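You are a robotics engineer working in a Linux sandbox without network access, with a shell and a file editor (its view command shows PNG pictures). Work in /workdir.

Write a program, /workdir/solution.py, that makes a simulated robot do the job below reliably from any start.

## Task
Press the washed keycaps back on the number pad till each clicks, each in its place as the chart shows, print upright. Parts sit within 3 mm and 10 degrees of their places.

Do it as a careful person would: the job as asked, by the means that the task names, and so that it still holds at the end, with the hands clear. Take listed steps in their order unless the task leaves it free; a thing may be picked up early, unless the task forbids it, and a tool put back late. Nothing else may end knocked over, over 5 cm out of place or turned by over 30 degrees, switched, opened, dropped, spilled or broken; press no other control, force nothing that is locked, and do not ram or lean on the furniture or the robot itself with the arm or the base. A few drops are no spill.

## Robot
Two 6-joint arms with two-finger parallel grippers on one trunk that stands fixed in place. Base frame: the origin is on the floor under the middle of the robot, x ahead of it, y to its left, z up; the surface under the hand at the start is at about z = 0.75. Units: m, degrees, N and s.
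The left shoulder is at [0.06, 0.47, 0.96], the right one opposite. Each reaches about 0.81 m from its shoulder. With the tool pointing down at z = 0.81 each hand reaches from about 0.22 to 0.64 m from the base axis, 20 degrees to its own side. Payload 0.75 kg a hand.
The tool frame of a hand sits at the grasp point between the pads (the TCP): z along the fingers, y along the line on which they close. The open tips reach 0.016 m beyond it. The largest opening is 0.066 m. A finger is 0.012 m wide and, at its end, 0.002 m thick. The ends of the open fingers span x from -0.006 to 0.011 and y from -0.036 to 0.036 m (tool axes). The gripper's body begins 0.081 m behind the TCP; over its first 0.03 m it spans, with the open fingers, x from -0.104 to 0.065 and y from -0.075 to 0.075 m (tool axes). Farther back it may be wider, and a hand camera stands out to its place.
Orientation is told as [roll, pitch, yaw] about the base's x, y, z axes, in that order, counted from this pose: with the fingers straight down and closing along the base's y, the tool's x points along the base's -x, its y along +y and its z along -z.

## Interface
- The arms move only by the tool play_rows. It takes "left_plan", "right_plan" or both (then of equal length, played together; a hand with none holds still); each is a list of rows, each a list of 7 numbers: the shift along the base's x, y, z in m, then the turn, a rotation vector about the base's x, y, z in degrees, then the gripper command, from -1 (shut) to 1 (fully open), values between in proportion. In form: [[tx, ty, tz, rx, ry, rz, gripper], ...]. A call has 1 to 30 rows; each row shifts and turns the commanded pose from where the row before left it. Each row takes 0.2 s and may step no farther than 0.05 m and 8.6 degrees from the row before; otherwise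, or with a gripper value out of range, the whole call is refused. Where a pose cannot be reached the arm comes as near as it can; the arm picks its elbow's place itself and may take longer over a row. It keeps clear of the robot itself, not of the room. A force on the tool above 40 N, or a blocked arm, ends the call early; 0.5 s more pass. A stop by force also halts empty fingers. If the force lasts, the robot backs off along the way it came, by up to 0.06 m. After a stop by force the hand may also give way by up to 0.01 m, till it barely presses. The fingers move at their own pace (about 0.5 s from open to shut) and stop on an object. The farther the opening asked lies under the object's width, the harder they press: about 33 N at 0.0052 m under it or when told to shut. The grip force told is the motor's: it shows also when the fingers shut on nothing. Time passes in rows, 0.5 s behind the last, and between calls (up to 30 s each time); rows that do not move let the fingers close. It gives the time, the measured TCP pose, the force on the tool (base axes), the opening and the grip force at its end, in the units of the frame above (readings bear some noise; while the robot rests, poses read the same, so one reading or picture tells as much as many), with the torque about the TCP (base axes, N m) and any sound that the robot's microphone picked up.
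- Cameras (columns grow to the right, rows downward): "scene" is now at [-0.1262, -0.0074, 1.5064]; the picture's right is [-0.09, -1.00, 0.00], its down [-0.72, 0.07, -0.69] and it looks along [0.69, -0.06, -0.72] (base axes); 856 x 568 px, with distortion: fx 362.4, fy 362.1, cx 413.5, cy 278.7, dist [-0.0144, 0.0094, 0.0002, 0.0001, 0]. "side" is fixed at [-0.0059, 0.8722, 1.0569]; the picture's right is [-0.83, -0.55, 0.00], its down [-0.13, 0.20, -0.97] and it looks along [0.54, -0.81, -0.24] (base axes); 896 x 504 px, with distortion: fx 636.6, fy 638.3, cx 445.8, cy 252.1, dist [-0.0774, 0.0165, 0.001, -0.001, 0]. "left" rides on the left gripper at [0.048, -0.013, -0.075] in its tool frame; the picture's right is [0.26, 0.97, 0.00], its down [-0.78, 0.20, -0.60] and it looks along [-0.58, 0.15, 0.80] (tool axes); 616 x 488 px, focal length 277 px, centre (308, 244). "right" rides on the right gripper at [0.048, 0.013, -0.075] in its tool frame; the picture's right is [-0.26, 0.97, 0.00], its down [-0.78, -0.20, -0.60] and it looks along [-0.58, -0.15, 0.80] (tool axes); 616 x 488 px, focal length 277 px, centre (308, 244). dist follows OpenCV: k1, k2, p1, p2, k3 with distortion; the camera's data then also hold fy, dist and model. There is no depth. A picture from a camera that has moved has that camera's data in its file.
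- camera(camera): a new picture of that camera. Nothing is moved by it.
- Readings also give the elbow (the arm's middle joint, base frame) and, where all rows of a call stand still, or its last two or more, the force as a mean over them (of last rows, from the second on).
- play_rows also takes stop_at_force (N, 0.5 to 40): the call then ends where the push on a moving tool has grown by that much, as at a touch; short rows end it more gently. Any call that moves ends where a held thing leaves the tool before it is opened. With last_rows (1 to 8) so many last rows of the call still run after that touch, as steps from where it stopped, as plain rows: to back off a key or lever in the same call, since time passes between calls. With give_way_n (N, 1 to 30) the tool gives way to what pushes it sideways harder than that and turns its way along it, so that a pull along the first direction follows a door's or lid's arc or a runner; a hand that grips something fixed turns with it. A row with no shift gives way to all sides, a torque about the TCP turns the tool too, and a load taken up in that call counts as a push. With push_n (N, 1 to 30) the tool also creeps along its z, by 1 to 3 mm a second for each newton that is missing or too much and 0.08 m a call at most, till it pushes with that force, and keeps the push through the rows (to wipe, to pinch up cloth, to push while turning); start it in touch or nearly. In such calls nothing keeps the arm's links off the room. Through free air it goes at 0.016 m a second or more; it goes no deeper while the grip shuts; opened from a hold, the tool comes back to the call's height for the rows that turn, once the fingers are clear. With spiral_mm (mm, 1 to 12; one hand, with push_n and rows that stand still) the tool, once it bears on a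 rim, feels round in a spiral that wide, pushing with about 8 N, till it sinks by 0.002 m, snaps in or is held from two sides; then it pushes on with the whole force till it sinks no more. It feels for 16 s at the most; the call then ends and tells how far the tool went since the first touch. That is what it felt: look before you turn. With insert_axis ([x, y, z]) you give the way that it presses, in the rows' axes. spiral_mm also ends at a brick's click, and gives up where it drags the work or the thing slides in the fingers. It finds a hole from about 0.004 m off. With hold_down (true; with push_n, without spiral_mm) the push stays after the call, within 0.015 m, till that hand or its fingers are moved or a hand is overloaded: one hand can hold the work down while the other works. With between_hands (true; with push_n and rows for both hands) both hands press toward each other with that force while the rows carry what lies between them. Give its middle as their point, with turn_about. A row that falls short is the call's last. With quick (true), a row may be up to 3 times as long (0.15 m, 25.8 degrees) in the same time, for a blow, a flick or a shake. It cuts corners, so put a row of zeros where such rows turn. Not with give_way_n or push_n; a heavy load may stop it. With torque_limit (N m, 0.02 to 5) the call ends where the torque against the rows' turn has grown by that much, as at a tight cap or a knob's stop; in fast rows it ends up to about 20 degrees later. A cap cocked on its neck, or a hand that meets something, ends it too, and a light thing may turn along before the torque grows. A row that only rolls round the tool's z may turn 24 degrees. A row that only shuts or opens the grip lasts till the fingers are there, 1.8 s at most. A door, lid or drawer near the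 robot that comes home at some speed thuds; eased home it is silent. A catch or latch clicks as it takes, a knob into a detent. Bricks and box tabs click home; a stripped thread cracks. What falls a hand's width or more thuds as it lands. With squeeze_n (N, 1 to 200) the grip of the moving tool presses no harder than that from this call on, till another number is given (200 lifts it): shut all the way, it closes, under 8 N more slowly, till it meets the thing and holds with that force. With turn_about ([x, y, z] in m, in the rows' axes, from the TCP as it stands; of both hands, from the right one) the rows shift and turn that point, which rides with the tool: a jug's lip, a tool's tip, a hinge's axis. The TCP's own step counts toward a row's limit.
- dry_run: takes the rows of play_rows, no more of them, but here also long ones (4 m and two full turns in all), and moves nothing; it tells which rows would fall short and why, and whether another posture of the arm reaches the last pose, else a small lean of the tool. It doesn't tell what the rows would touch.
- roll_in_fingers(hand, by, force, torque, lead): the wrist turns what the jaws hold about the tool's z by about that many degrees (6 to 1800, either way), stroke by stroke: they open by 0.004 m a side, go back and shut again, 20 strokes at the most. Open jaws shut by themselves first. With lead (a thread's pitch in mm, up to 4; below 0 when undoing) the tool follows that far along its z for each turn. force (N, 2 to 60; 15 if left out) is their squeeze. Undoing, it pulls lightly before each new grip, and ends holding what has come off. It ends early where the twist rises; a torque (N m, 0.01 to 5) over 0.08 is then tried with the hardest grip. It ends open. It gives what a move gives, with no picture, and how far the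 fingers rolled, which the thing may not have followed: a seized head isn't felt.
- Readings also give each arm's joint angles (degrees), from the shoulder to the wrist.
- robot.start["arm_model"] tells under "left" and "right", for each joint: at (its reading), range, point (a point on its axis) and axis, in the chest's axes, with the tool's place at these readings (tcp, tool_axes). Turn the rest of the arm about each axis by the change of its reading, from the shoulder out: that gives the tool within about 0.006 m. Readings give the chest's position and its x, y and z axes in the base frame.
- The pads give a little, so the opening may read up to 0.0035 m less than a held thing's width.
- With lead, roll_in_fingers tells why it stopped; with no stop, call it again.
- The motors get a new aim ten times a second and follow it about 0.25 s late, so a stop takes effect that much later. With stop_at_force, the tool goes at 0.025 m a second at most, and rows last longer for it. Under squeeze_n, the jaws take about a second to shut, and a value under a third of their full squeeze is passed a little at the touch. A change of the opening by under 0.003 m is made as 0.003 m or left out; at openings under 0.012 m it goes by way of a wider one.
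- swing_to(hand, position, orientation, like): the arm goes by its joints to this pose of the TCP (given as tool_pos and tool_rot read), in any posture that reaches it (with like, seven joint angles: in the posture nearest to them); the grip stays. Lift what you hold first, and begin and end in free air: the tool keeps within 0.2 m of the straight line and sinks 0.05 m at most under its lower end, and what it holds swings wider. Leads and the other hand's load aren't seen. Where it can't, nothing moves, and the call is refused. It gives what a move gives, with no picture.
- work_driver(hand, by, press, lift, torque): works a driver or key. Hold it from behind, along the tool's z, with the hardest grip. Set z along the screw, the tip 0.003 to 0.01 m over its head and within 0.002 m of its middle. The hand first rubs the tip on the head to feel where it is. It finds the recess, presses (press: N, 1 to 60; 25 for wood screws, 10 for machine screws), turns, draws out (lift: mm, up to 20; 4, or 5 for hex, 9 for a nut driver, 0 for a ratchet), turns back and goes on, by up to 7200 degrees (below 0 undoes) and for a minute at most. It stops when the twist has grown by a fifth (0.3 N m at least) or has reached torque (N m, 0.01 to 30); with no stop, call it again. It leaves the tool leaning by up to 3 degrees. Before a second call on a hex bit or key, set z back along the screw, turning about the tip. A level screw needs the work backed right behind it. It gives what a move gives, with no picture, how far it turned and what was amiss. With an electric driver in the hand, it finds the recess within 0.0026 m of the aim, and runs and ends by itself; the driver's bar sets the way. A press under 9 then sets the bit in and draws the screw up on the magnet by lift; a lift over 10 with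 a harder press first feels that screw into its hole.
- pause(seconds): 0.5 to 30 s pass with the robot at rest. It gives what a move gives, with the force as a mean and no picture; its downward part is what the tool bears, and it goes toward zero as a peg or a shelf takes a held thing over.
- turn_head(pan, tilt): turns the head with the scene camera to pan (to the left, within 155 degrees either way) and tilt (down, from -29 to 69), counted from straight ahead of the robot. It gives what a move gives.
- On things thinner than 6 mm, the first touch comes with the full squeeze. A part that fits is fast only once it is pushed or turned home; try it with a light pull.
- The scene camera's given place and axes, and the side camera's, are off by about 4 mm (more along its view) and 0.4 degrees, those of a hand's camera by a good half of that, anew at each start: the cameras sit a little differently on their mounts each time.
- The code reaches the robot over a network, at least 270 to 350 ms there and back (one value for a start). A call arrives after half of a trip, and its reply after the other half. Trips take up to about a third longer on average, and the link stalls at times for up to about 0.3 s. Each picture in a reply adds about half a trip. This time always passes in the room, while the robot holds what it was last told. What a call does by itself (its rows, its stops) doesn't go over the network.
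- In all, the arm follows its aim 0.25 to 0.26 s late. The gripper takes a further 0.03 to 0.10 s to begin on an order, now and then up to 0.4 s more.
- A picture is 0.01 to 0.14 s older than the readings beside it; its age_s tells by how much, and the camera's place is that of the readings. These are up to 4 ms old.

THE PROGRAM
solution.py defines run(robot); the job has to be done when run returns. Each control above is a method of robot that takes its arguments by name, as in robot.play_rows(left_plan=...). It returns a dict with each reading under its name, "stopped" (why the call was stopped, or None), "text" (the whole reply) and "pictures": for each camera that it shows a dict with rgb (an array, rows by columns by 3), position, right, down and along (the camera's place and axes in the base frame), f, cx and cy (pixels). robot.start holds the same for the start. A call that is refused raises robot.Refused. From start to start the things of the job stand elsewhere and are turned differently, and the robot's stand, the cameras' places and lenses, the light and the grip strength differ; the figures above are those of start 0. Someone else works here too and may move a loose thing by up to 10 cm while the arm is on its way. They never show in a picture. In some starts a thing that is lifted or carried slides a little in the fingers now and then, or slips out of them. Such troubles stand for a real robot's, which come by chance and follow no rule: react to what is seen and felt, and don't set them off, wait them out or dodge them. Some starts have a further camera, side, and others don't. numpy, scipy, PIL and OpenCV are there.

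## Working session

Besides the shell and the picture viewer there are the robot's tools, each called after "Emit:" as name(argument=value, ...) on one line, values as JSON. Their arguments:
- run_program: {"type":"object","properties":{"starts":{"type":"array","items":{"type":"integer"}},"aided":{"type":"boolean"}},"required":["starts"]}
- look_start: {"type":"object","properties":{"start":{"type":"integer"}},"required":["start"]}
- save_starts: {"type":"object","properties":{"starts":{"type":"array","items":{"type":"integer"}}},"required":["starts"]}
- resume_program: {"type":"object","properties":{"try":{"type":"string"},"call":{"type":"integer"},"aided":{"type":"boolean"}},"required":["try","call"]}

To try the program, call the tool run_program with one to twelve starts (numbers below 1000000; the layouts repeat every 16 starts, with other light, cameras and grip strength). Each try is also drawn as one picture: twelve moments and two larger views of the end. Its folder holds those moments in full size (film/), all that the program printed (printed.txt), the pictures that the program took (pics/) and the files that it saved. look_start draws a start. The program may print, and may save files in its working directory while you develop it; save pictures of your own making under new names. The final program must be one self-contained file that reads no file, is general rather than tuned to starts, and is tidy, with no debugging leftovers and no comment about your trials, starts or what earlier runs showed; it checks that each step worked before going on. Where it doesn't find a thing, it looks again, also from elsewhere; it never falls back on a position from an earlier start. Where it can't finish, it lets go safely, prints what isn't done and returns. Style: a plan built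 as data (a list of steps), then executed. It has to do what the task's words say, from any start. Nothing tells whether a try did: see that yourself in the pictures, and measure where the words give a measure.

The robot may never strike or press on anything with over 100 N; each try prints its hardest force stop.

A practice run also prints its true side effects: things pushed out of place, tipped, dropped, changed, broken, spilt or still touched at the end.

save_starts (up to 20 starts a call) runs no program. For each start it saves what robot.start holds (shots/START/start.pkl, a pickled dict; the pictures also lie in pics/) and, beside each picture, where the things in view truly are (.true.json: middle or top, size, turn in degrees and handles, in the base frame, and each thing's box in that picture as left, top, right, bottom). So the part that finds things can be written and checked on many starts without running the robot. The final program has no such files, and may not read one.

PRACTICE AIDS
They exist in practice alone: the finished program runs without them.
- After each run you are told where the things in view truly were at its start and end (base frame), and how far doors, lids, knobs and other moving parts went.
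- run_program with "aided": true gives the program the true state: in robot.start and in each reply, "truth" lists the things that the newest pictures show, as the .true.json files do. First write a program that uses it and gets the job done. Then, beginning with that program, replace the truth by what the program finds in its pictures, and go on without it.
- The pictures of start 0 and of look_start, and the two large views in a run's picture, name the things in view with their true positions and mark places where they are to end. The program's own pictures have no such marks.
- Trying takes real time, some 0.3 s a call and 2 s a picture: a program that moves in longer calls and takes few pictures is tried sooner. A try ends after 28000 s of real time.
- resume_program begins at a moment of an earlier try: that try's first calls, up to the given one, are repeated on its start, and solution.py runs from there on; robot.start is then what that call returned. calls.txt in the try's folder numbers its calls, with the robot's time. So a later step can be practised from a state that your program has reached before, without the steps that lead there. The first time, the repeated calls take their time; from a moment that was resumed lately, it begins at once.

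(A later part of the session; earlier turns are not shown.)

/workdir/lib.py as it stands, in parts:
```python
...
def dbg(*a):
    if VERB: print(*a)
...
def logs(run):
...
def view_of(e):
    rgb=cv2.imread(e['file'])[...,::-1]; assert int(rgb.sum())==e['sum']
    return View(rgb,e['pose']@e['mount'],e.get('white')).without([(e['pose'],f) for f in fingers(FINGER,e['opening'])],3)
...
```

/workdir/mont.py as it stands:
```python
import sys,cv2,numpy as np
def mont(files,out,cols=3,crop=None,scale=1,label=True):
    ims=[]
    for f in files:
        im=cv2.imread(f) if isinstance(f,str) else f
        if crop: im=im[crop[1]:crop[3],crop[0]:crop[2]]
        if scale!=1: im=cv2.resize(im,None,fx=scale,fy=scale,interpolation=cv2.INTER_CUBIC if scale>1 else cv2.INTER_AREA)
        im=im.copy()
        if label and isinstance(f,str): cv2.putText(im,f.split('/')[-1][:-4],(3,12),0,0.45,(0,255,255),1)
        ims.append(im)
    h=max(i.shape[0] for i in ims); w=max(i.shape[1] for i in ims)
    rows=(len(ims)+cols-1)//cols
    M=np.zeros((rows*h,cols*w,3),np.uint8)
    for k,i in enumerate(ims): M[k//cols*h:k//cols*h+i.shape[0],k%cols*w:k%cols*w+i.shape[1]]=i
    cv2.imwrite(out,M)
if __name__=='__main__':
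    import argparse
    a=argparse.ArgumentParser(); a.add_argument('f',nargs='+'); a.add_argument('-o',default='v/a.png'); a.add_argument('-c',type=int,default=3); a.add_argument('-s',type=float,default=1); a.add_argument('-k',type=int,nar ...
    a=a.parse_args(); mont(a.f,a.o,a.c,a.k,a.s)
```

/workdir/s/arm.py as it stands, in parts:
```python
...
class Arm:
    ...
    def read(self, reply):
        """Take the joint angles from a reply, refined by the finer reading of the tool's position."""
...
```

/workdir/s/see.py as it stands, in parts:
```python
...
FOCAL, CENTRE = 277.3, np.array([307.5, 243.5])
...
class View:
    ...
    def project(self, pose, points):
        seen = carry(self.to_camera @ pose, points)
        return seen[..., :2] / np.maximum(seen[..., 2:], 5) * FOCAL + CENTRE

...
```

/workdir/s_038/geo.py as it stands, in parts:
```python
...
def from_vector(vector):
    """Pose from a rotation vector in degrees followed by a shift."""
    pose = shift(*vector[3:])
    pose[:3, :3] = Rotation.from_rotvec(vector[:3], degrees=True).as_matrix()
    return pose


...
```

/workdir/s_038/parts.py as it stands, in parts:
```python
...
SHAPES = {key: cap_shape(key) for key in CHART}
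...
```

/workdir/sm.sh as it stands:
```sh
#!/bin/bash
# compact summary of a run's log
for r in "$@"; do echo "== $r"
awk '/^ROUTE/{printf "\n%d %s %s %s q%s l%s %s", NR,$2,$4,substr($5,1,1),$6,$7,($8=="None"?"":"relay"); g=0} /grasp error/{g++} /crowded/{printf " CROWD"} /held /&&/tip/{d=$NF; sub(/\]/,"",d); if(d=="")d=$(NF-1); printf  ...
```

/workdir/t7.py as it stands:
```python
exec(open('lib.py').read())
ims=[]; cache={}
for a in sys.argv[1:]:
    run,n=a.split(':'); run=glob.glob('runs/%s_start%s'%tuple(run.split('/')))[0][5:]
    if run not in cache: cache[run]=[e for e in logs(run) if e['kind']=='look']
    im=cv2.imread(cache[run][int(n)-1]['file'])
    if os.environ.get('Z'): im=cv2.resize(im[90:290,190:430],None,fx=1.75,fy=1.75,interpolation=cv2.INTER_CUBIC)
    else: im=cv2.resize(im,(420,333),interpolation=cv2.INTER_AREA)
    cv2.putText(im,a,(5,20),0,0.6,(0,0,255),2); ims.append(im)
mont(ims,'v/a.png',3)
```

```bash
cd /workdir && ./sm.sh 039_start0 039_start2 039_start9 | cut -c1-260
```

```text
== 039_start0

47 four 7.2 r q90 l0 relay g1 d-8.2 m0.96
55 STRAY DROP four A [(array([ 445., -169., 760.]), -91.0, 0)] [ 73.81 -298.76 -14. ] g1 d-7.6 m0.00 !58:the four cap does not sit in the fingers as it should
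60 STRAY search four [ 448.3 -177.53]
70 four 7.6 r q0 l0 relay g2 d-10.1 m0.96
81 four 0.7 l q270 l0 g2 d-9.1 m0.93 o o c p20*
112 lock 0.7 l q90 l0 g1 d-10.0 m0.94 o o o c p20*
148 star 2.2 l q0 l0 g3 d-10.0 m0.92 o o c p20*
176 dot 8.3 r q270 l10 relay g1 d-9.6 m0.95
186 dot 0.8 l q270 l-5 g1 d-9.7 m0.91
194 STRAY DROP dot B [] None g1 d-12.6 m0.00 !198:the dot cap does not sit in the fingers as it should
200 STRAY search dot [449.57 95.85] STEM 0.00 0.49 [ 0.94 0.77 -1.32 0.17 -0.49 1.53] STEM 0.03 0.62 [-11.84 -5.45 -0.24 -0.08 0.2 0.21] STEM -0.01 0.56 [14.39 -9.19 0.14 -0.52 -1.6 0.4 ]
211 STRAY clear dot cost 0.0 [-22.34 -68.83 -11.77] [-22.24 -68.81 -15.76] 89.3957490354619
218 STRAY search dot [348.31 41.34]
222 dot 1.1 l q0 l-5 g2 d-8.8 m0.93 o o c p20*
248 five 1.3 l q0 l0 g2 d-10.2 m0.94 o o c p20*
276 slash 7.6 r q180 l0 relay g2 d-9.2 m0.94
287 slash 1.1 l q0 l0 g1 d-9.9 m0.92
295 STRAY DROP slash B [(array([345., 134., 759.]), -94.0, 97)] [-101.23 -30.58 -15.67] g1 d-17.7 m0.13 !299:the slash cap does not sit in the fingers as it should
301 STRAY search slash [456.25 176.41] STEM 0.03 0.66 [11.07 -9.42 0.26 -2.04 -2.75 8.33] STEM 0.03 0.54 [ -0.16 -23.41 -6.98 -1.17 -1.92 4.37] STEM 0.06 0.94 [ 8.69 11.49 0.36 0.55 0.04 -14.43]
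319 slash 5.6 l q180 l30 relay
327 STRAY search slash [441.55 -0.37]
331 slash 5.7 l q180 l20 g2 d-7.7 m0.94 o o c c p20*
361 minus 8.3 r q90 l0 relay g2 d-8.4 m0.94
373 minus 1.8 l q0 l-10 g3 d-8.5 m0.93
386 STRAY DROP minus D [(array([493., 147., 776.]), -21.0, 151)] [39.35 17.77 4.58] RETRY g3 d-8.3 m0.00 !393:the minus cap does not sit in the fingers as it should
395 STRAY search minus [491.07 167.72] STEM 0.21 0.63 [ -1.88 -11.21 -0.12 -1.97 0.86 3.51] STEM -0.02 0.47 [-3.36 1.55 0.47 -0.66 -1.83 5.45] STEM 0.04 0.73 [25.18 -3.59 5.64 -2.73 -0.79 14.44]
519 STRAY clear minus cost inf [-148.87 -450.6 -24.04] [-148.8 -450.56 -28.04] -165.1014132447512 !520:the minus cap is out of reach
522 STRAY search minus [491.07 167.72] STEM 0.20 0.72 [-4.14 -9.09 -1.96 -0.01 1.52 -0.29] STEM 0.00 0.43 [20.05 4.46 8.69 -0.06 -1.72 4.75] STEM 0.03 0.66 [13. -2.81 3.44 -2.32 -1.05 13.92]
631 STRAY clear minus cost 1.0 [ 53.66 -585.5 -20.08] [ 53.74 -585.46 -24.08] -165.1014132447512 !638:the fingers missed the minus cap
640 STRAY search minus [ 356.01 -440.94] STEM 0.30 0.70 [ -2.62 -12.18 -1.39 -1.74 0.93 2.75] STEM 0.00 0.54 [-7.15 -1.55 -1.03 0.23 0.72 -0.31] STEM 0.07 0.30 [18.3 -8.12 0.45 -2.47 -1.05 9.43]
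741 STRAY clear minus cost 1.0 [ 53.9 -581.59 -19.17] [ 53.98 -581.55 -23.17] 179.89616527170386 !746:the fingers missed the minus cap
748 STRAY search minus [ 357.42 -438.15] STEM -0.02 0.60 [10.73 -5. 3.43 0.33 -0.12 0.27] STEM -0.00 0.36 [-6.99 1.78 2.98 0.04 -0.65 4.24] STEM 0.06 0.41 [13.39 -0.95 2.57 -1.34 -0.91 10.87]
855 STRAY clear minus cost 0.8 [ 59.03 -573.85 -19.08] [ 59.1 -573.82 -23.08] -120.0938206090456
861 STRAY search minus [ 291.42 -238.9 ] STEM 0.00 0.72 [ 7.4 -9.9 2.13 -1.75 -0.84 3.76] STEM -0.02 0.40 [-7.34 -2.58 2.42 -1.46 -1.4 6.76] STEM 0.05 0.60 [15.98 -2.26 3.74 -2.15 -0.89 13.89]
1002 STRAY clear minus cost 0.5 [ -60.92 -416.19 -15.69] [ -60.85 -416.15 -19.69] -75.09707643630615 !1007:the fingers missed the minus cap
1009 STRAY search minus [ 283.48 -244.65] STEM 0.01 0.63 [11.31 -5.09 2.36 1.25 0.26 -1.91] STEM -0.02 0.57 [-25.63 3.07 -5.1 0.46 0.69 2.13] STEM 0.09 0.47 [ 27.38 -10.1 1.03 -2.95 -0.78 9.33]
1150 STRAY clear minus cost 2.3 [ -61.47 -411.78 -12.22] [ -61.4 -411.74 -16.22] -120.0938206090456 !1154:the fingers missed the minus cap
1157 three 0.8 l q270 l0 g10 d-8.7 m0.94 o o o c c c p20*
1209 nine 1.0 l q90 l5 g2 d-8.7 m0.95
1221 STRAY DROP nine D [(array([478., 148., 777.]), 166.0, 145)] [23.07 16.98 4.75] RETRY g2 d-8.2 m0.13 !1228:the nine cap does not sit in the fingers as it should
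1230 STRAY search nine [468.17 157.12] STEM 0.13 0.52 [ 3.34 -2.71 6.64 -0.33 0.48 1.91] STEM 0.18 0.62 [ 4.17 -4.32 1.37 0.01 -1.2 2.87] STEM 0.01 0.53 [ 4.11 -6.07 3.98 -0.63 0.25 6.05]
1241 STRAY clear nine cost 7.2 [22.47 21.18 3.08] [22.38 21.18 6.25] 149.24178011164423 !1249:the left arm was stopped in row 6 (left hand): the held thing left the
1254 STRAY search nine [346.51 244.15]
1260 nine 5.6 l q180 l30 relay
1268 STRAY search nine [441.3 -2.85]
1274 nine 16.1 l q0 l20 relay
1283 STRAY search nine [323.8 244.92]
1289 nine 5.6 l q180 l30 relay
1300 STRAY search nine [441.61 -1.82]
1305 nine 33.2 l q90 l25 g3 d-7.7 m0.95 o o c p20*
1333 seven 7.3 r q180 l0 relay g1 d-9.2 m0.93
1344 seven 0.8 l q90 l0 g1 d-7.8 m0.89 o o c p20*
1369 enter 3.0 l q0 l-10 g2 d-8.0 m0.91
1378 STRAY DROP enter B [(array([618., 84., 759.]), -161.0, 97)] [175.16 -11.53 -8.31] g2 d-6.4 m0.18 !1382:the enter cap does not sit in the fingers as it should
1384 STRAY search enter [475.09 99.96] STEM -0.01 0.69 [-9.91 -5.14 -4.67 0.81 -0.04 -0.69] STEM -0.01 0.59 [-2.68 -2.05 0.02 -2.87 -0.7 11.37] STEM 0.30 0.58 [ 7.35 1.16 2.12 -1.18 1.3 5.48] !1435:the enter cap is not to be found
== 039_start2

51 four 7.2 r q180 l0 relay g2 d-9.8 m0.92
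62 four 0.7 l q180 l0 g2 d-9.0 m0.96 o o o o c p20*
103 lock 0.5 l q90 l0 g1 d-8.9 m0.92 o o c p20*
130 star 3.6 l q0 l5 g1 d-8.6 m0.88 o o c p20*
156 dot 9.3 r q270 l15 relay g3 d-7.9 m0.93
168 dot 1.0 l q270 l5 g2 d-8.5 m0.94
187 STRAY DROP dot D [] None RETRY g2 d-8.4 m0.00 !194:the dot cap does not sit in the fingers as it should
196 STRAY search dot [418.64 227.72] STEM -0.13 0.40 [-6.93 -6. 0.07 -0.46 0.06 -0.18] STEM -0.00 0.48 [ 5.9 -17.04 -1.4 -0.17 -0.3 3.07] STEM 0.01 0.41 [-15.57 -12.99 2.17 -0.81 0.74 7.16]
207 STRAY clear dot cost 3.6 [ 13.06 -46.83 6.21] [ 13.05 -46.82 5.81] -30.297763365049775 !210:the fingers missed the dot cap
212 STRAY search dot [423.73 234.11] STEM 0.20 0.53 [-4.18 1.51 0.11 -1.52 -0.9 -4.95] STEM 0.01 0.54 [ 1.37 6.07 0.18 -0.06 0.63 4.11] STEM 0.02 0.60 [-11.49 -3.81 -0.48 0.61 -0.3 0.61]
226 dot 1.1 l q0 l5 !241:the fingers do not get to the dot cap
244 dot 2.2 l q180 l5 !259:the fingers do not get to the dot cap
262 dot 3.0 l q270 l5 !277:the fingers do not get to the dot cap
280 dot 3.1 l q0 l5 !295:the fingers do not get to the dot cap
298 five 0.8 l q180 l0 g1 d-8.7 m0.95
306 STRAY DROP five A [(array([466., 476., 760.]), -96.0, 0)] [ -97.5 -267.5 -16.34] g1 d-10.1 m0.00 !309:the five cap does not sit in the fingers as it should
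311 STRAY search five [471.12 482.86]
316 five 1.7 l q0 l5 g1 d-8.8 m0.94 o o c p20*
348 slash 7.2 r q180 l0 relay g1 d-7.7 m0.93
358 slash 0.8 l q180 l0 g3 d-10.2 m0.94 o o c p20*
385 minus 7.5 r q90 l-5 relay g3 d-9.8 m0.93
397 minus 0.8 l q0 l0 g2 d-8.8 m0.93 o o c p20*
425 three 1.2 l q270 l5 g2 d-9.2 m0.94 o o c c p20*
455 nine 0.8 l q90 l0 g2 d-8.7 m0.94 o o o c p20*
487 seven 7.0 r q90 l5 relay g1 d-8.6 m0.93
497 seven 0.7 l q90 l5 g1 d-7.6 m0.95 o o c p20*
525 enter 3.3 l q0 l0 g2 d-8.9 m0.90
534 STRAY DROP enter C [(array([405., 203., 779.]), -160.0, 0)] [ 33.5 -18.73 5.53] g2 d-8.0 m0.00 !538:the enter cap does not sit in the fingers as it should
540 STRAY search enter [405.82 213.77] STEM 0.93 1.00 [ 0.21 -0.87 0.33 0.03 0.07 0.94] STEM 0.93 1.00 [-0.3 -0.32 0.28 -0.06 0.09 1.53] f f f f f f f p20*
561 zero 6.9 r q180 l5 relay g2 d-10.0 m0.94
572 zero 0.6 l q180 l5 g1 d-9.3 m0.96 o o o o c p20 p27*
611 one 11.3 r q180 l5 relay g1 d-7.5 m0.94
621 one 1.4 l q270 l5 g3 d-9.6 m0.96
631 STRAY DROP one C [(array([586., 79., 756.]), 119.0, 180)] [-111.99 147.42 -12.19] g3 d-9.7 m0.00 !635:the one cap does not sit in the fingers as it should
637 STRAY search one [459.82 220.46] STEM -0.05 0.64 [-4.74 -5.53 -0.23 -0.43 0.25 1.65] STEM 0.05 0.42 [ 8.79 -7.47 1.57 -2.43 -2.01 -4.09] STEM 0.00 0.40 [-2.15 4.16 4.46 -0.47 -0.18 0.3 ] !686:the one cap is not to be found
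== 039_start9

53 four 2.0 r q180 l10 g1 d-9.5 m0.93
61 STRAY DROP four B [(array([ 460., -146., 756.]), -16.0, 0)] [ -45.29 -142.77 -24.75] g1 d-10.2 m0.00 !65:the four cap does not sit in the fingers as it should
67 STRAY search four [397.69 -15.5 ] STEM -0.00 0.76 [ 2.7 5.31 1.06 1.24 0.75 -1.8 ] STEM 0.09 0.63 [-4.39 -6.67 -0.96 0.07 1.04 0.66] STEM 0.06 0.21 [ 8.25 6.25 -14.12 -0.31 -0.26 0.97]
83 four 4.0 r q270 l15 g2 d-9.0 m0.92 o o o c c c c RETRY o o c c c c p20 p27 g2 d-10.9 m0.93 NOCLICK [ 3.7 -4.91 6.46] RETRY o o o c p20*
173 lock 1.6 l q180 l5 g3 d-9.1 m0.91 o o c c p20*
205 star 3.7 l q0 l0 g5 d-8.9 m0.90 g5 d-5.6 m0.88 o o o o c c c p20*
254 dot 4.3 r q0 l-15 g4 d-8.0 m0.93
265 STRAY DROP dot C [] None g4 d-8.3 m0.00 !269:the dot cap does not sit in the fingers as it should
271 STRAY search dot [456.35 -25.8 ] STEM -0.04 0.35 [ 0.98 -10.73 -1.53 2.76 -1.49 -1.08] STEM 0.05 0.52 [-0.05 -3.44 -0.41 -2.29 -0.77 6.71] STEM 0.19 0.32 [-13.18 5.43 -1.4 -1.15 1.17 2.63]
287 dot 5.9 r q180 l30 relay !302:the fingers do not get to the dot cap
305 dot 15.0 r q0 l-15 relay !308:the dot cap is not where it was
310 STRAY search dot [494.71 -81.7 ]
316 dot 10.1 r q180 l30 relay !331:the fingers do not get to the dot cap
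334 dot 20.4 r q0 l-20 relay !339:the dot cap is not where it was
341 STRAY search dot [505.28 -90.95]
347 dot 22.8 r q180 l30 relay !362:the fingers do not get to the dot cap
365 five 9.4 l q90 l0 relay g1 d-7.8 m0.93
375 five 2.9 r q180 l15 g1 d-6.6 m0.95
386 STRAY DROP five D [(array([422., -2., 779.]), 37.0, 0)] [-6.67 1.79 5.66] RETRY g1 d-9.2 m0.00 !393:the five cap does not sit in the fingers as it should
395 STRAY search five [418.95 -6.61] STEM 0.97 0.77 [ 0.53 -0.06 2.16 0.24 -0.13 0.77] STEM 0.92 0.95 [ 1.19 -0.75 2.16 -0.11 0.36 2.09] f f f p20*
412 slash 3.8 r q180 l20 !427:the fingers do not get to the slash cap
430 slash 4.9 r q0 l-20 g2 d-6.5 m0.94 o o o o o c p20*
484 minus 9.4 r q90 l0 relay g3 d-9.2 m0.94
496 minus 3.0 l q0 l-5 g4 d-8.2 m0.94
510 STRAY DROP minus D [(array([442., 41., 776.]), 35.0, 97)] [37.47 26.88 1.64] RETRY g4 d-10.0 m0.00 !517:the minus cap does not sit in the fingers as it should
519 STRAY search minus [431.38 46.96] STEM 0.11 0.65 [-0.21 0.62 -0.44 -0.19 0.53 3.25] STEM 0.04 0.42 [-4.51 6.03 5.4 -1.05 0.1 2.62] STEM 0.00 0.50 [-4.92 5.91 -8.56 1.06 0.21 6.21]
557 minus inf l q0 l-30 !558:the minus cap or its place is out of reach
561 minus inf l q0 l-30 !562:the minus cap or its place is out of reach
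565 minus inf l q0 l-30 !566:the minus cap or its place is out of reach
569 minus inf l q0 l-30 !570:the minus cap or its place is out of reach
573 minus inf l q0 l-30 !574:the minus cap or its place is out of reach
```

```bash
cd /workdir && ./sm.sh 039_start4 039_start6 039_start7 | sed 's/STEM -\?0\.[0-6][0-9] [0-9.]* \[[^]]*\]//g' | cut -c1-230
```

```text
== 039_start4

51 four 8.3 r q0 l10 relay g1 d-7.4 m0.93
61 four 0.7 l q270 l0 g3 d-7.4 m0.96 o o o c p20*
98 lock 0.7 l q90 l0 g2 d-8.8 m0.93 o o c c p20*
129 star 3.3 l q180 l5 g1 d-7.3 m0.90
140 STRAY DROP star D [(array([579., 259., 759.]), -92.0, 97)] [ 27.99 88.82 -16.26] RETRY g1 d3.2 m0.11 !147:the star cap does not sit in the fingers as it should
149 STRAY search star [549.87 211. ]   
160 STRAY clear star cost 5.3 [ 28.78 77.44 -11.13] [ 28.53 77.53 -15.12] -68.95089588253417 !172:the fingers do not get to the star cap
174 STRAY search star [578. 241.62]   
193 STRAY clear star cost 6.5 [24.67 75.56 -9.47] [ 24.48 75.53 -13.46] -85.90351810606087
203 STRAY search star [436.47 282.05]
210 star 12.9 l q0 l0 relay
219 STRAY search star [344.91 75.18]
225 star 6.2 r q180 l30 relay
232 STRAY search star [290.83 41.36]
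236 star 1.5 l q90 l5 g4 d-8.6 m0.91 o o c c c p20 p27 g4 d-10.1 m0.89 NOCLICK [2.06 1.56 3.01] RETRY o o c c c c p20 p27 g4 d-9.8 m0.90 NOCLICK [4.04 1.25 2.68] RETRY o o o c p20*
328 dot 18.8 r q0 l35 relay g3 d-7.1 m0.95
340 dot 3.4 l q0 l-15 g4 d-3.9 m0.18 !351:the dot cap does not sit in the fingers as it should
355 dot 4.4 l q180 l15 g2 d-8.4 m0.92 o o o c p20*
390 five 1.6 l q180 l5 g5 d-9.8 m0.96 o o c p20*
420 slash 10.3 r q180 l-15 relay g2 d-8.4 m0.93
429 STRAY DROP slash A [(array([448., -21., 760.]), -100.0, 0)] [ -80.09 -199.76 -15.11] g2 d-9.2 m0.00 !432:the slash cap does not sit in the fingers as it should
434 STRAY search slash [445.78 -16.88]
440 slash 10.7 r q0 l15 relay g6 d-6.9 m0.96
456 slash 2.1 l q0 l-5 g2 d-7.9 m0.91 o o o c p20 p27 g2 d-10.0 m0.92 NOCLICK [ 1.73 -4.4 7.25] RETRY o o c p20*
517 minus 16.4 r q270 l20 relay !532:the fingers do not get to the minus cap
535 minus 15.6 r q90 l-20 relay g5 d-7.2 m0.92
549 minus 5.4 l q0 l-20 g2 d-7.1 m0.95 o o c p20*
581 three 4.5 l q90 l15 g2 d-7.6 m0.94 o o o c p20*
615 nine 2.3 l q90 l10 g3 d-7.8 m0.94
625 STRAY DROP nine C [(array([625., 102., 756.]), -150.0, 180)] [ 86.11 -62.22 -22.25] g3 d-0.8 m0.18 !629:the nine cap does not sit in the fingers as it should
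631 STRAY search nine [558.24 193.04]    !701:the nine cap is not to be found
704 seven 7.6 r q180 l-5 relay g1 d-8.3 m0.95
714 seven 0.9 l q90 l0 g3 d-8.8 m0.95 o o o c p20*
756 enter 6.7 l q0 l-20 g5 d-7.0 m0.86 o o o c p20*
797 zero 7.9 r q180 l0 relay g1 d-9.5 m0.97
807 zero 1.5 l q180 l5 !811:the zero cap is not where it was
814 zero 12.1 r q180 l0 relay
832 STRAY search zero [ 291.71 -115.26]
836 zero 7.9 r q270 l0 relay g1 d-8.8 m0.96
846 zero 2.7 l q0 l-5 g5 d-8.7 m0.97
858 STRAY DROP zero C [] None g5 d-17.4 m0.31 !862:the zero cap does not sit in the fingers as it should
864 STRAY search zero [522.83 127.24]   
938 STRAY clear zero cost 3.7 [ -40.74 -135.22 -12.6 ] [ -40.94 -135.27 -16.6 ] 141.06539534944693 !950:the fingers do not get to the zero cap
952 STRAY search zero [493.89 43.94]   
1027 STRAY clear zero cost 3.7 [ -38.05 -131.18 -12.24] [ -38.25 -131.22 -16.23] -53.8260668687793
1043 STRAY search zero [404.73 118.76]
1049 zero 12.6 l q0 l0 relay !1054:the zero cap is not where it was
1056 STRAY search zero [411.28 121.64]
1062 zero 8.2 l q180 l30 relay !1068:the left arm was stopped in row 5 (left hand): the force on the tool p
1073 zero 14.2 l q0 l0 relay !1082:the left arm was stopped in row 4 (left hand): the force on the tool p
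== 039_start6

51 four 8.5 r q90 l0 relay g1 d-8.0 m0.96
62 four 2.1 l q270 l-10 g1 d-9.3 m0.91 o o o o c p20*
105 lock 0.6 l q180 l0 g1 d-9.6 m0.85
113 STRAY DROP lock C [(array([363., 97., 756.]), -112.0, 0)] [-64.94 107.01 -12.73] g1 d-11.2 m0.00 !117:the lock cap does not sit in the fingers as it should
119 STRAY search lock [437.45 93.34]   
134 lock 1.6 l q90 l5 g1 d-9.9 m0.83 o o c p20*
160 star 1.7 l q0 l5 g5 d-8.3 m0.83
172 STRAY DROP star C [(array([418., 139., 759.]), 7.0, 97)] [ -5.47 81.91 -12.97] g5 d-10.4 m0.14 !176:the star cap does not sit in the fingers as it should
178 STRAY search star [462.32 133.46]   
189 STRAY clear star cost 0.0 [ -4.8 76.72 -12.56] [ -4.92 76.9 -16.55] 89.92436800687953 !201:the fingers missed the star cap
203 STRAY search star [434.26 136.32]   
219 star 14.7 l q0 l20 relay !227:the left arm was stopped in row 3 (left hand): the force on the tool p
242 STRAY search star [305.95 285.54]
250 star 14.4 l q0 l5 relay
298 STRAY search star [324.53 203.14]
306 star 5.7 l q180 l30 relay
330 STRAY search star [291.9 -83.02]
336 star 8.3 r q0 l0 relay g1 d-10.1 m0.91
360 star 1.8 l q180 l0 g1 d-10.1 m0.81 o o o c c p20*
425 dot 13.5 r q270 l20 relay g1 d-7.2 m0.94
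452 dot 3.8 l q270 l-20 g3 d-8.1 m0.85 !480:the pad is not where it was
507 dot 5.9 l q270 l-20 g8 d-7.1 m0.84 o o o c c p20*
579 five 5.4 l q0 l15 g3 d-6.8 m0.92 o o c p20*
641 slash 7.4 r q180 l0 relay !648:the slash cap is not where it was
652 STRAY search slash [ 441.22 -130.95]
659 slash 7.6 r q90 l0 relay g2 d-8.1 m0.94
676 STRAY DROP slash A [(array([ 482., -165., 763.]), -103.0, 97)] [-233.89 -120.52 -4.39] g2 d-8.0 m0.00 !679:the slash cap does not sit in the fingers as it should
682 STRAY search slash [ 491.22 -160.28]
694 slash 8.0 r q180 l30 relay
733 STRAY search slash [291.42 82.03]
739 slash 1.0 l q180 l0 g2 d-8.9 m0.90 o o c c p20*
796 minus 8.1 r q90 l-10 relay g2 d-7.8 m0.91
826 minus 0.6 l q0 l0 g2 d-9.5 m0.89 o o o c c p20 p27 g2 d-9.6 m0.89 NOCLICK [ 0.97 -1.27 1.6 ] RETRY o o o c p20*
932 three 2.9 l q270 l-15 g1 d-8.1 m0.88
952 STRAY DROP three D [(array([500., 101., 780.]), 55.0, 100)] [ 9.3 -7.58 8.42] RETRY g1 d-5.5 m0.13 !962:the three cap does not sit in the fingers as it should
965 STRAY search three [510.02 95.8 ]   
987 STRAY clear three cost 5.2 [ 9.5 -12. 6.95] [ 9.49 -12.01 6.62] 119.79032310006446
1026 STRAY search three [505.47 239.02]
1035 three 5.7 l q180 l30 relay
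1077 STRAY search three [289.81 -81.64]
1083 three 11.2 r q270 l0 relay g3 d-8.5 m0.92
1113 three 4.7 l q270 l-15 g2 d-8.4 m0.88 o o c p20*
1161 nine 1.8 l q270 l-5 !1197:the fingers do not get to the nine cap
1202 nine 2.9 l q90 l15 g5 d-8.4 m0.90 o o o c p20*
1262 seven 8.3 r q90 l0 relay g1 d-9.0 m0.95
1288 seven 1.8 l q270 l-5 g2 d-9.4 m0.92
1307 STRAY DROP seven C [(array([476., 25., 756.]), 134.0, 180)] [-70.89 -28.59 -14.95] g2 d-20.5 m0.36 !1312:the seven cap does not sit in the fingers as it should
1315 STRAY search seven [459.18 83.81]   
1330 STRAY clear seven cost 16.3 [-62. -31.33 -9.47] [-61.73 -31.66 -1.48] -89.53642312354539 !1339:the fingers missed the seven cap
1344 STRAY search seven [480.82 34.9 ]   
1366 seven 41.6 l q0 l-20 relay !1373:the seven cap is not where it was
1377 STRAY search seven [488.72 15.32]
1385 seven 43.6 l q0 l-20 relay !1392:the seven cap is not where it was
1396 STRAY search seven [488.93 14.45]
1404 seven 45.6 l q0 l-20 relay !1411:the seven cap is not where it was
1415 STRAY search seven [487.21 16.06]
1423 seven 47.5 l q0 l-20 relay !1430:the seven cap is not where it was
1435 enter 14.0 l q0 l10 g1 d-7.1 m0.81
1451 STRAY DROP enter C [(array([555., 138., 759.]), -142.0, 97)] [ 63.6 -37.42 -20.64] g1 d-7.2 m0.32 !1456:the enter cap does not sit in the fingers as it should
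1459 STRAY search enter [526.91 112.26]   
1481 enter 17.5 l q180 l30 relay
1512 STRAY search enter [292.17 -82.17]
1518 enter 15.5 l q0 l20 g1 d-7.1 m0.83 o o o c c c p20 p27 g1 d-4.2 m0.79 NOCLICK [ 8.46 -1.21 -5.94] RETRY !1575:the enter cap is held so that the fingers have no room
1591 enter 22.4 l q0 l15 g1 d-3.8 m0.11 !1604:the enter cap does not sit in the fingers as it should
1618 enter 24.3 l q0 l15 g1 d-7.4 m0.84 o o o c p20*
1678 zero 18.1 r q180 l35 g4 d-7.4 m0.97
1703 STRAY DROP zero A [] None g4 d-7.8 m0.00 !1706:the zero cap does not sit in the fingers as it should
1709 STRAY search zero [ 443.02 -249.81]
1716 zero 20.1 r q180 l35 g2 d-7.1 m0.96 o o c p20*
1778 one 12.9 r q90 l-15 relay g1 d-6.4 m0.95
1793 STRAY DROP one A [(array([ 581., -169., 760.]), -66.0, 180)] [-178.38 -216.52 -21.13] g1 d-7.5 m0.13 !1796:the one cap does not sit in the fingers as it should
1799 STRAY search one [ 556.88 -179.97]
1808 one 19.5 r q0 l-20 relay
1834 STRAY search one [291.65 -35.77]
1842 one 12.1 r q180 l0 relay !1849:the one cap is not where it was
1853 STRAY search one [289. -25.01]
1861 one 12.5 r q0 l0 relay !1869:the right arm was stopped in row 5 (right hand): the force on the tool
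1874 one 14.0 l q0 l-5 relay !1882:the one cap is not where it was
1886 STRAY search one [300.73 -34.04]
1895 one 14.1 r q180 l0 relay !1903:the right arm was stopped in row 5 (right hand): the force on the tool
1908 one 39.5 l q0 l-5 relay !1916:the one cap is not where it was
== 039_start7

53 four 13.1 r q270 l10 relay g3 d-6.8 m0.94
66 four 5.3 l q180 l-20 g4 d-6.5 m0.95
80 STRAY DROP four D [(array([566., 135., 778.]), 171.0, 44)] [-23.26 -0.66 5.97] RETRY g4 d-5.7 m0.00 !87:the four cap does not sit in the fingers as it should
89 STRAY search four [573.17 131.98]   
100 STRAY clear four cost 6.9 [-22.12 -3.53 6.09] [-22.11 -3.53 5.33] 177.6363378786139
105 STRAY search four [407.06 163.9 ]
109 four 13.5 l q270 l0 relay g1 d-9.9 m0.96
119 four 6.9 l q180 l-20 g2 d-6.8 m0.94 o o RETRY g2 d-6.8 m0.95 o o o c c p20*
181 lock 7.4 l q180 l-25 g4 d-7.0 m0.89 o o c p20*
211 star 4.3 l q0 l15 g2 d-10.6 m0.94
223 STRAY DROP star D [(array([516., 102., 778.]), -14.0, 137)] [19.62 39.57 4.83] RETRY g2 d-10.3 m0.00 !230:the star cap does not sit in the fingers as it should
232 STRAY search star [522.64 102.24]   
243 STRAY clear star cost 3.7 [13.33 35.67 7.57] [13.35 35.67 5.6 ] -1.0960936024618677
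253 STRAY search star [441.89 39.8 ]
259 star 13.5 l q0 l-10 relay
267 STRAY search star [294.54 84.01]
273 star 5.6 l q180 l30 relay
280 STRAY search star [470.8 -2.94]
284 star 10.0 l q90 l-30 g1 d-7.5 m0.89 o o c c c p20*
314 dot 17.6 r q270 l35 relay g7 d-4.5 m0.90
331 dot 2.2 l q0 l10 g2 d-8.7 m0.95 o o o c p20 p27*
370 five 3.5 l q0 l15 g2 d-7.2 m0.96 o o c p20*
401 slash 11.5 r q90 l-5 relay g3 d-8.1 m0.92
414 slash 4.4 l q0 l20 g1 d-9.0 m0.96
422 STRAY DROP slash C [(array([499., 29., 756.]), -144.0, 180)] [ 12.52 117.8 -16.86] g1 d-17.2 m0.13 !426:the slash cap does not sit in the fingers as it should
428 STRAY search slash [536.23 102.96]   
444 slash 9.7 r q180 l35 relay !449:the slash cap is not where it was
451 STRAY search slash [503.13 25. ]
457 slash 11.7 r q180 l35 relay !472:the fingers do not get to the slash cap
475 slash 13.7 r q180 l30 relay !480:the slash cap is not where it was
482 STRAY search slash [498.85 26.52]
488 slash 15.8 r q180 l35 relay !493:the slash cap is not where it was
495 STRAY search slash [502.22 27.15]
501 slash 17.7 r q180 l35 relay !506:the slash cap is not where it was
509 minus 12.7 r q270 l25 relay !524:the fingers do not get to the minus cap
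527 minus 13.6 r q180 l25 relay !542:the fingers do not get to the minus cap
545 minus 13.7 r q90 l-25 relay g7 d-7.3 m0.82
559 STRAY DROP minus A [(array([ 563., -119., 760.]), -14.0, 0)] [-74.43 247.02 -6.22] g7 d-8.2 m0.00 !562:the minus cap does not sit in the fingers as it should
564 STRAY search minus [ 560.24 -120.42]
569 minus 14.8 r q270 l25 relay !584:the fingers do not get to the minus cap
587 minus 19.7 r q0 l-30 relay g2 d-7.3 m0.90
599 minus 1.7 l q0 l10 g3 d-9.0 m0.94 o o c p20 p27 g3 d-13.9 m0.88 NOCLICK [-2.97 4.23 10.8 ] RETRY o o c c c c RETRY o o o c c c c RETRY o o c c c c RETRY !697:the minus cap did not find its stem
701 minus 4.0 l q0 l10 g4 d-8.2 m0.91 o o c p20*
732 three 5.0 l q270 l15 g4 d-8.5 m0.95
743 STRAY DROP three C [(array([520., 151., 776.]), -96.0, 97)] [24.7 -8.12 2.37] g4 d-7.1 m0.21 !747:the three cap does not sit in the fingers as it should
749 STRAY search three [538.06 161.88]   
760 STRAY clear three cost 7.6 [23.07 -9.04 3.13] [23.05 -9.04 4.74] -88.64917749987224
767 STRAY search three [409.47 159.01]
774 three 8.3 l q180 l30 relay
783 STRAY search three [471.67 -1.4 ]
787 three 9.1 l q270 l30 g2 d-7.9 m0.95 o o c c c c RETRY o o c p20*
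834 nine 4.9 l q270 l15 g1 d-8.9 m0.96
845 STRAY DROP nine D [(array([518., 126., 778.]), 159.0, 43)] [16.91 16.55 5. ] RETRY g1 d-8.7 m0.00 !852:the nine cap does not sit in the fingers as it should
854 STRAY search nine [522.29 126.46]   
865 STRAY clear nine cost 8.7 [16.4 16.16 6.27] [16.38 16.16 7.66] -89.98033273718022
871 STRAY search nine [441.57 35.44]
877 nine 18.3 r q0 l-25 relay
886 STRAY search nine [294.36 -2.9 ]
892 nine 5.7 r q180 l30 relay
899 STRAY search nine [468.04 1.14]
903 nine 16.7 r q180 l25 relay g4 d-8.0 m0.91
917 nine 5.7 l q90 l-15 g2 d-8.1 m0.95 o o o c c c p20*
956 seven 30.8 r q180 l0 relay g2 d-8.9 m0.90
968 seven 24.2 l q90 l-30 g2 d-8.0 m0.92
977 STRAY DROP seven B [(array([532., 85., 776.]), 171.0, 97)] [-7.19 54.12 2.34] g2 d-8.0 m0.00 !981:the seven cap does not sit in the fingers as it should
983 STRAY search seven [562.02 117.43]   
994 STRAY clear seven cost 9.0 [-6.11 54.53 5.78] [-6.13 54.52 7.34] -14.702097545774171
1001 STRAY search seven [437.42 36.34]
1008 seven 17.8 r q0 l25 relay
1019 STRAY search seven [ 317.96 -314.3 ]
1026 seven 5.6 r q180 l30 relay !1041:the right arm was stopped in row 3 (right hand): the force on the tool
1046 seven 7.6 r q180 l30 relay !1075:the fingers closed on something other than the seven cap
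1079 STRAY search seven [ 324.24 -317.88]
1088 seven 9.6 r q180 l30 relay !1114:the right arm was stopped in row 3 (right hand): the force on the tool
1119 seven 11.6 r q180 l30 relay !1127:the right arm was stopped in row 3 (right hand): the force on the tool
1132 seven 13.1 r q0 l5 relay !1141:the right arm was stopped in row 3 (right hand): the force on the tool
```

```bash
cd /workdir && for a in "4 517,532" "7 509,542" "9 412,427" "6 1161,1197" "2 226,241" "9 287,302"; do set -- $a; echo "-- $1"; sed -n "$2p" runs/039_start$1/dbg.txt | grep -v NOTE | awk '/grasp error/{n++; if(n%3!=1) next} {print}' | cut -c1-150; done; grep -h NOTE runs/039_start6/dbg.txt | cut -c1-150 | sed 's/[0-9.]\+/N/g' | sort | uniq -c | sort -rn | head -5
```

```text
-- 4
ROUTE minus cost 16.4 right 270 20 [ -0.    -0.   -90.   350.     0.   762.36] t=1343
    look 114 right t=1355
      found minus match 0.95 share 0.91 sharp 1.6 [  3.73  -3.93 -30.55 500.71 -25.55 756.83]
    look 115 right t=1358
      found minus match 0.93 share 0.74 sharp 2.5 [  7.66   3.39 -30.97 501.14 -28.47 756.9 ]
      grasp error [ 2.7   2.99 11.51] [ 8.67 -0.25 -8.58]
      grasp error [ 3.4   4.14 11.28] [ 9.77 -0.22 -7.77]
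      grasp error [ 2.1   2.94 11.31] [ 8.24 -0.73 -8.51]
      grasp error [ 3.46  3.54 11.5 ] [ 9.45  0.11 -8.21]
TROUBLE the fingers do not get to the minus cap
-- 7
ROUTE minus cost 12.7 right 270 25 [  0.     0.    30.   290.     0.   762.36] t=1429
    look 128 right t=1441
      found minus match 0.92 share 0.64 sharp 1.7 [   0.94   -1.24  -13.67  556.73 -127.4   756.92]
    look 129 right t=1445
      found minus match 0.88 share 0.92 sharp 2.5 [   3.66    3.12  -12.79  557.56 -124.5   752.91]
      grasp error [ 3.49  0.58 10.07] [ 6.03  2.66 -8.4 ]
      grasp error [ 4.24  1.19 10.16] [ 6.76  3.24 -8.15]
      grasp error [4.38 1.51 9.86] [ 6.92  3.33 -7.72]
      grasp error [4.21 1.64 9.91] [ 7.02  3.13 -7.71]
TROUBLE the fingers do not get to the minus cap
    look 130 right t=1485
CHECK 533
ROUTE minus cost 13.6 right 180 25 [  0.     0.    30.   350.    40.   762.36] t=1485
    look 131 right t=1496
      reads minus 0.83
    look 132 right t=1504
      found minus match 0.83 share 0.97 sharp 2.6 [   4.52    1.98  -15.36  562.92 -122.59  747.16]
      grasp error [ 5.53  3.47 18.14] [ 10.84  -6.13 -14.71]
      grasp error [ 5.88  3.72 18.06] [ 11.06  -6.46 -14.52]
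      grasp error [ 5.67  3.37 18.22] [ 11.02  -6.08 -14.73]
TROUBLE the fingers do not get to the minus cap
-- 9
ROUTE slash cost 3.8 right 180 20 None t=1009
    look 98 right t=1021
      found slash match 0.93 share 0.81 sharp 1.7 [  -6.63    1.9   -84.32  395.88 -282.68  753.1 ]
    look 99 right t=1026
      found slash match 0.91 share 0.65 sharp 2.8 [   0.3     8.45  -84.28  397.57 -284.23  757.3 ]
      grasp error [-1.7   1.51  7.73] [ 0.22  2.2  -7.75]
      grasp error [0.26 1.46 7.22] [ 0.38  0.22 -7.35]
      grasp error [0.58 1.42 7.19] [ 0.45 -0.09 -7.34]
      grasp error [1.07 1.44 7.42] [ 0.54 -0.56 -7.59]
TROUBLE the fingers do not get to the slash cap
-- 6
ROUTE nine cost 1.8 left 270 -5 None t=2024
    look 166 left t=2030
      found nine match 0.95 share 1.00 sharp 2.0 [ -1.75  -1.76 167.35 443.53 457.21 767.59]
    look 167 left t=2034
      found nine match 0.89 share 0.99 sharp 2.7 [ -1.74  -0.66 167.2  442.16 454.25 767.92]
      grasp error [-0.65  0.36 -3.08] [0.09 0.78 3.07]
      grasp error [-0.8   0.33 -2.6 ] [0.11 0.9  2.58]
      grasp error [-2.56  0.13 -3.26] [0.75 2.59 3.15]
      grasp error [-1.7   0.26 -2.97] [0.41 1.77 2.91]
TROUBLE the fingers do not get to the nine cap
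-- 2
ROUTE dot cost 1.1 left 0 5 None t=544
    look 57 left t=550
      found dot match 0.97 share 0.87 sharp 1.9 [  0.56   1.62  19.19 417.22 285.1  761.97]
    look 58 left t=554
      found dot match 0.95 share 0.98 sharp 2.6 [  0.8    1.27  19.71 418.5  284.4  763.15]
      grasp error [0.52 0.21 7.59] [ 0.25  0.16 -7.6 ]
      grasp error [ 1.43 -0.24  7.6 ] [-0.45 -0.58 -7.7 ]
      grasp error [ 1.97 -0.54  7.72] [-0.84 -1.04 -7.87]
      grasp error [ 2.59 -0.93  7.75] [-1.28 -1.62 -7.96]
TROUBLE the fingers do not get to the dot cap
-- 9
ROUTE dot cost 5.9 right 180 30 [ 36.47  63.17 -52.08 293.29  74.3  760.75] t=644
    look 65 right t=651
      follow 0.84 1.00 [-4.09 -5.71] [   0.34 -179.7    -5.52  492.7   -79.6   721.14]
    look 66 right t=655
      follow 0.47 0.93 [ 1.54 -3.05] [   0.09 -179.06   -4.97  494.71  -81.7   724.82]
      grasp error [ 1.74  6.34 21.39] [ 12.03  -6.17 -17.84]
      grasp error [ 3.32  7.72 21.74] [ 13.58  -7.55 -17.38]
      grasp error [ 4.03  7.34 22.16] [ 14.4   -7.16 -17.39]
      grasp error [ 5.02  6.69 22.47] [ 15.41  -6.51 -17.18]
TROUBLE the fingers do not get to the dot cap
    233       NOTE ['stops so far: N, the hardest at N N'] N [N N N]
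    126       NOTE ['stops so far: N, the hardest at N N'] N [N  N N]
     75       NOTE ['stops so far: N, the hardest at N N'] N [N -N N]
     70       NOTE ['stops so far: N, the hardest at N N'] N [ N -N  N]
     52       NOTE ['stops so far: N, the hardest at N N'] N [N   N N]
```

```bash
cd /workdir && cat > t20.py <<'E'
exec(open('lib.py').read())
# overlay logged 'found' poses: args run/start:look
import re
ims=[]; cache={}
for a in sys.argv[1:]:
    run,n=a.split(':'); run=glob.glob('runs/%s_start%s'%tuple(run.split('/')))[0][5:]
    if run not in cache: cache[run]=[e for e in logs(run) if e['kind']=='look']
    e=cache[run][int(n)-1]; v=view_of(e)
    lines=open(f'runs/{run}/dbg.txt').read().split('    look ')[int(n)].split('\n')
    im=cv2.resize(np.clip(v.rgb[...,::-1]*1.5,0,255).astype(np.uint8),None,fx=3,fy=3,interpolation=cv2.INTER_CUBIC); c=None
    for l in lines:
        if l.strip().startswith(('found','follow')):
            key=l.split()[1] if 'found' in l else 'five'
            p=from_vector(np.array(re.findall(r'\[([^]]*)\]',l)[-1].split(),float))
            px=v.project(p,SHAPES[key]); c=px.mean(0) if c is None else c
            cv2.polylines(im,[cv2.convexHull(np.round(px*3+1).astype(np.int32))],True,(0,255,0),1)
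    c=np.round((c if c is not None else CENTRE)*3).astype(int); x0=np.clip(c[0]-160,0,im.shape[1]-320); y0=np.clip(c[1]-140,0,im.shape[0]-280)
    im=im[y0:y0+280,x0:x0+320].copy(); cv2.putText(im,a,(5,20),0,0.6,(0,0,255),2); ims.append(im)
mont(ims,'v/a.png',4)
E
python t20.py 039/4:114 039/4:115 039/7:128 039/7:129 039/7:132 039/9:98 039/9:99 038/3:66 039/2:57 039/2:58 039/9:65 039/9:66
```

```text
(no output)
```

View /workdir/v/a.png

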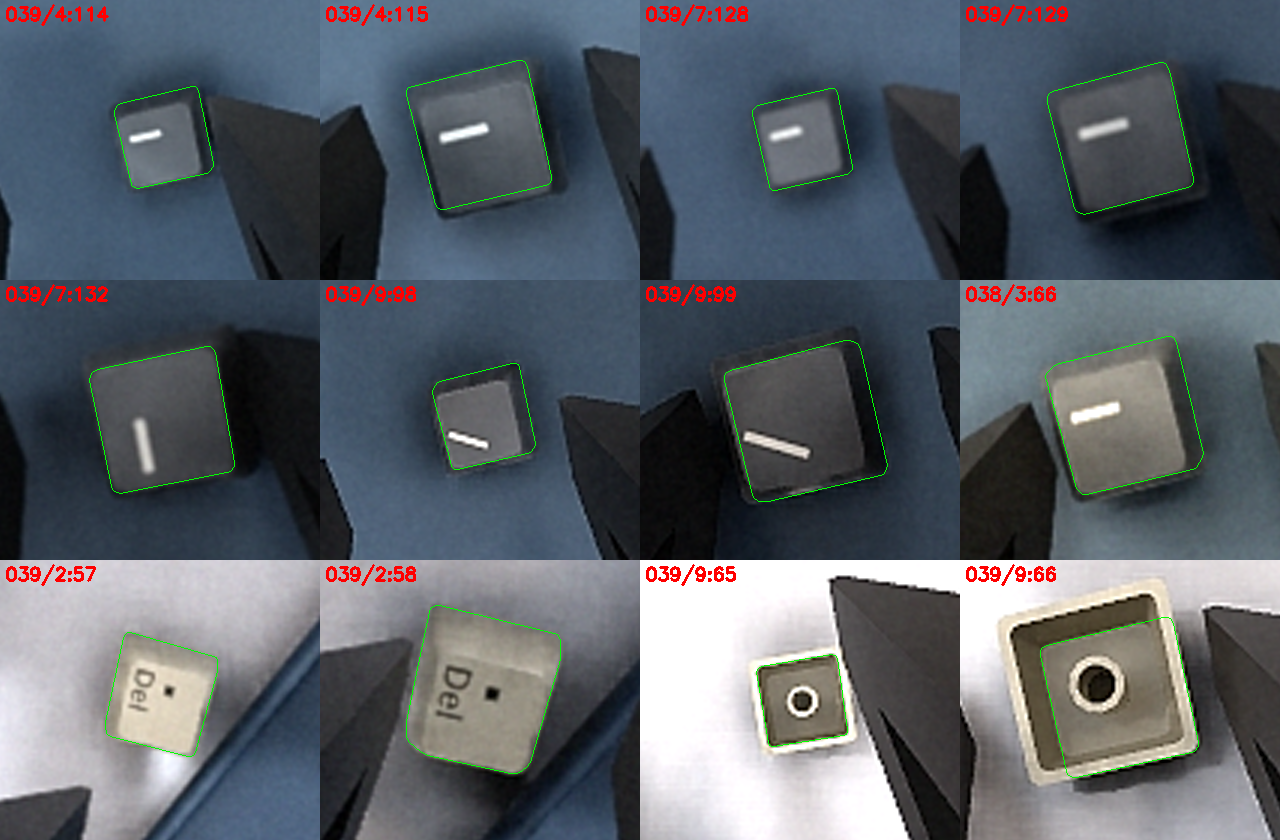

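```bash
cd /workdir && for a in "0 395,412" "9 519,557" "2 637,686" "4 631,665" "0 1384,1400"; do set -- $a; echo "-- $1"; sed -n "$2p" runs/039_start$1/dbg.txt | grep -v 'NOTE\|STEM\|  pad \|found' | cut -c1-140 | tr '\n' ';' | sed 's/  */ /g; s/ t=[0-9]*//g'; echo; done
```

```text
-- 0
STRAY search minus [491.07 167.72]; look 104 left; look 105 left; look 106 left; stray -0.00 [26.66 -9.09 2.97]; look 107 left; look 108 left; look 109 left; look 110 left; look 111 left; look 112 left;
-- 9
STRAY search minus [431.38 46.96]; look 121 left; look 122 left; look 123 left; stray 0.00 [30.21 24.38 2.93]; look 124 left; look 125 left; look 126 left; look 127 left; look 128 right; look 129 left; look 130 left; look 131 left; look 132 right; look 133 left; look 134 right; look 135 right; look 136 left; look 137 left; look 138 right; look 139 right;CHECK 517;ROUTE minus cost inf left 0 -30 None;
-- 2
STRAY search one [459.82 220.46]; look 157 left; look 158 left; look 159 left; stray -0.03 [-10.28 -35.48 19.41]; look 160 left; look 161 left; look 162 left; look 163 left; look 164 left; look 165 left; look 166 left; look 167 left; look 168 left; look 169 left; look 170 left; look 171 left; look 172 left; look 173 left; look 174 left; look 175 left; look 176 right; look 177 right; look 178 right; look 179 right; look 180 right; look 181 right; look 182 right; look 183 right; look 184 right; look 185 right; look 186 right; look 187 right;
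-- 4
STRAY search nine [558.24 193.04]; look 140 left; look 141 left; look 142 left; stray -0.10 [-19.22 0.78 13.33]; look 143 left; look 144 left; look 145 left; look 146 left; look 147 left; look 148 left; look 149 left; look 150 left; look 151 right; look 152 left;
-- 0
STRAY search enter [475.09 99.96]; look 569 left; look 570 left; look 571 left; stray -0.57 [-61.84 -37.44 -10.88]; look 572 left; look 573 left; look 574 left; look 575 left; look 576 left;
```

```bash
cd /workdir && python t7.py 039/0:104 039/0:105 039/0:106 039/9:121 039/9:122 039/9:123 039/2:160 039/4:143 039/0:572
```

```text
(no output)
```

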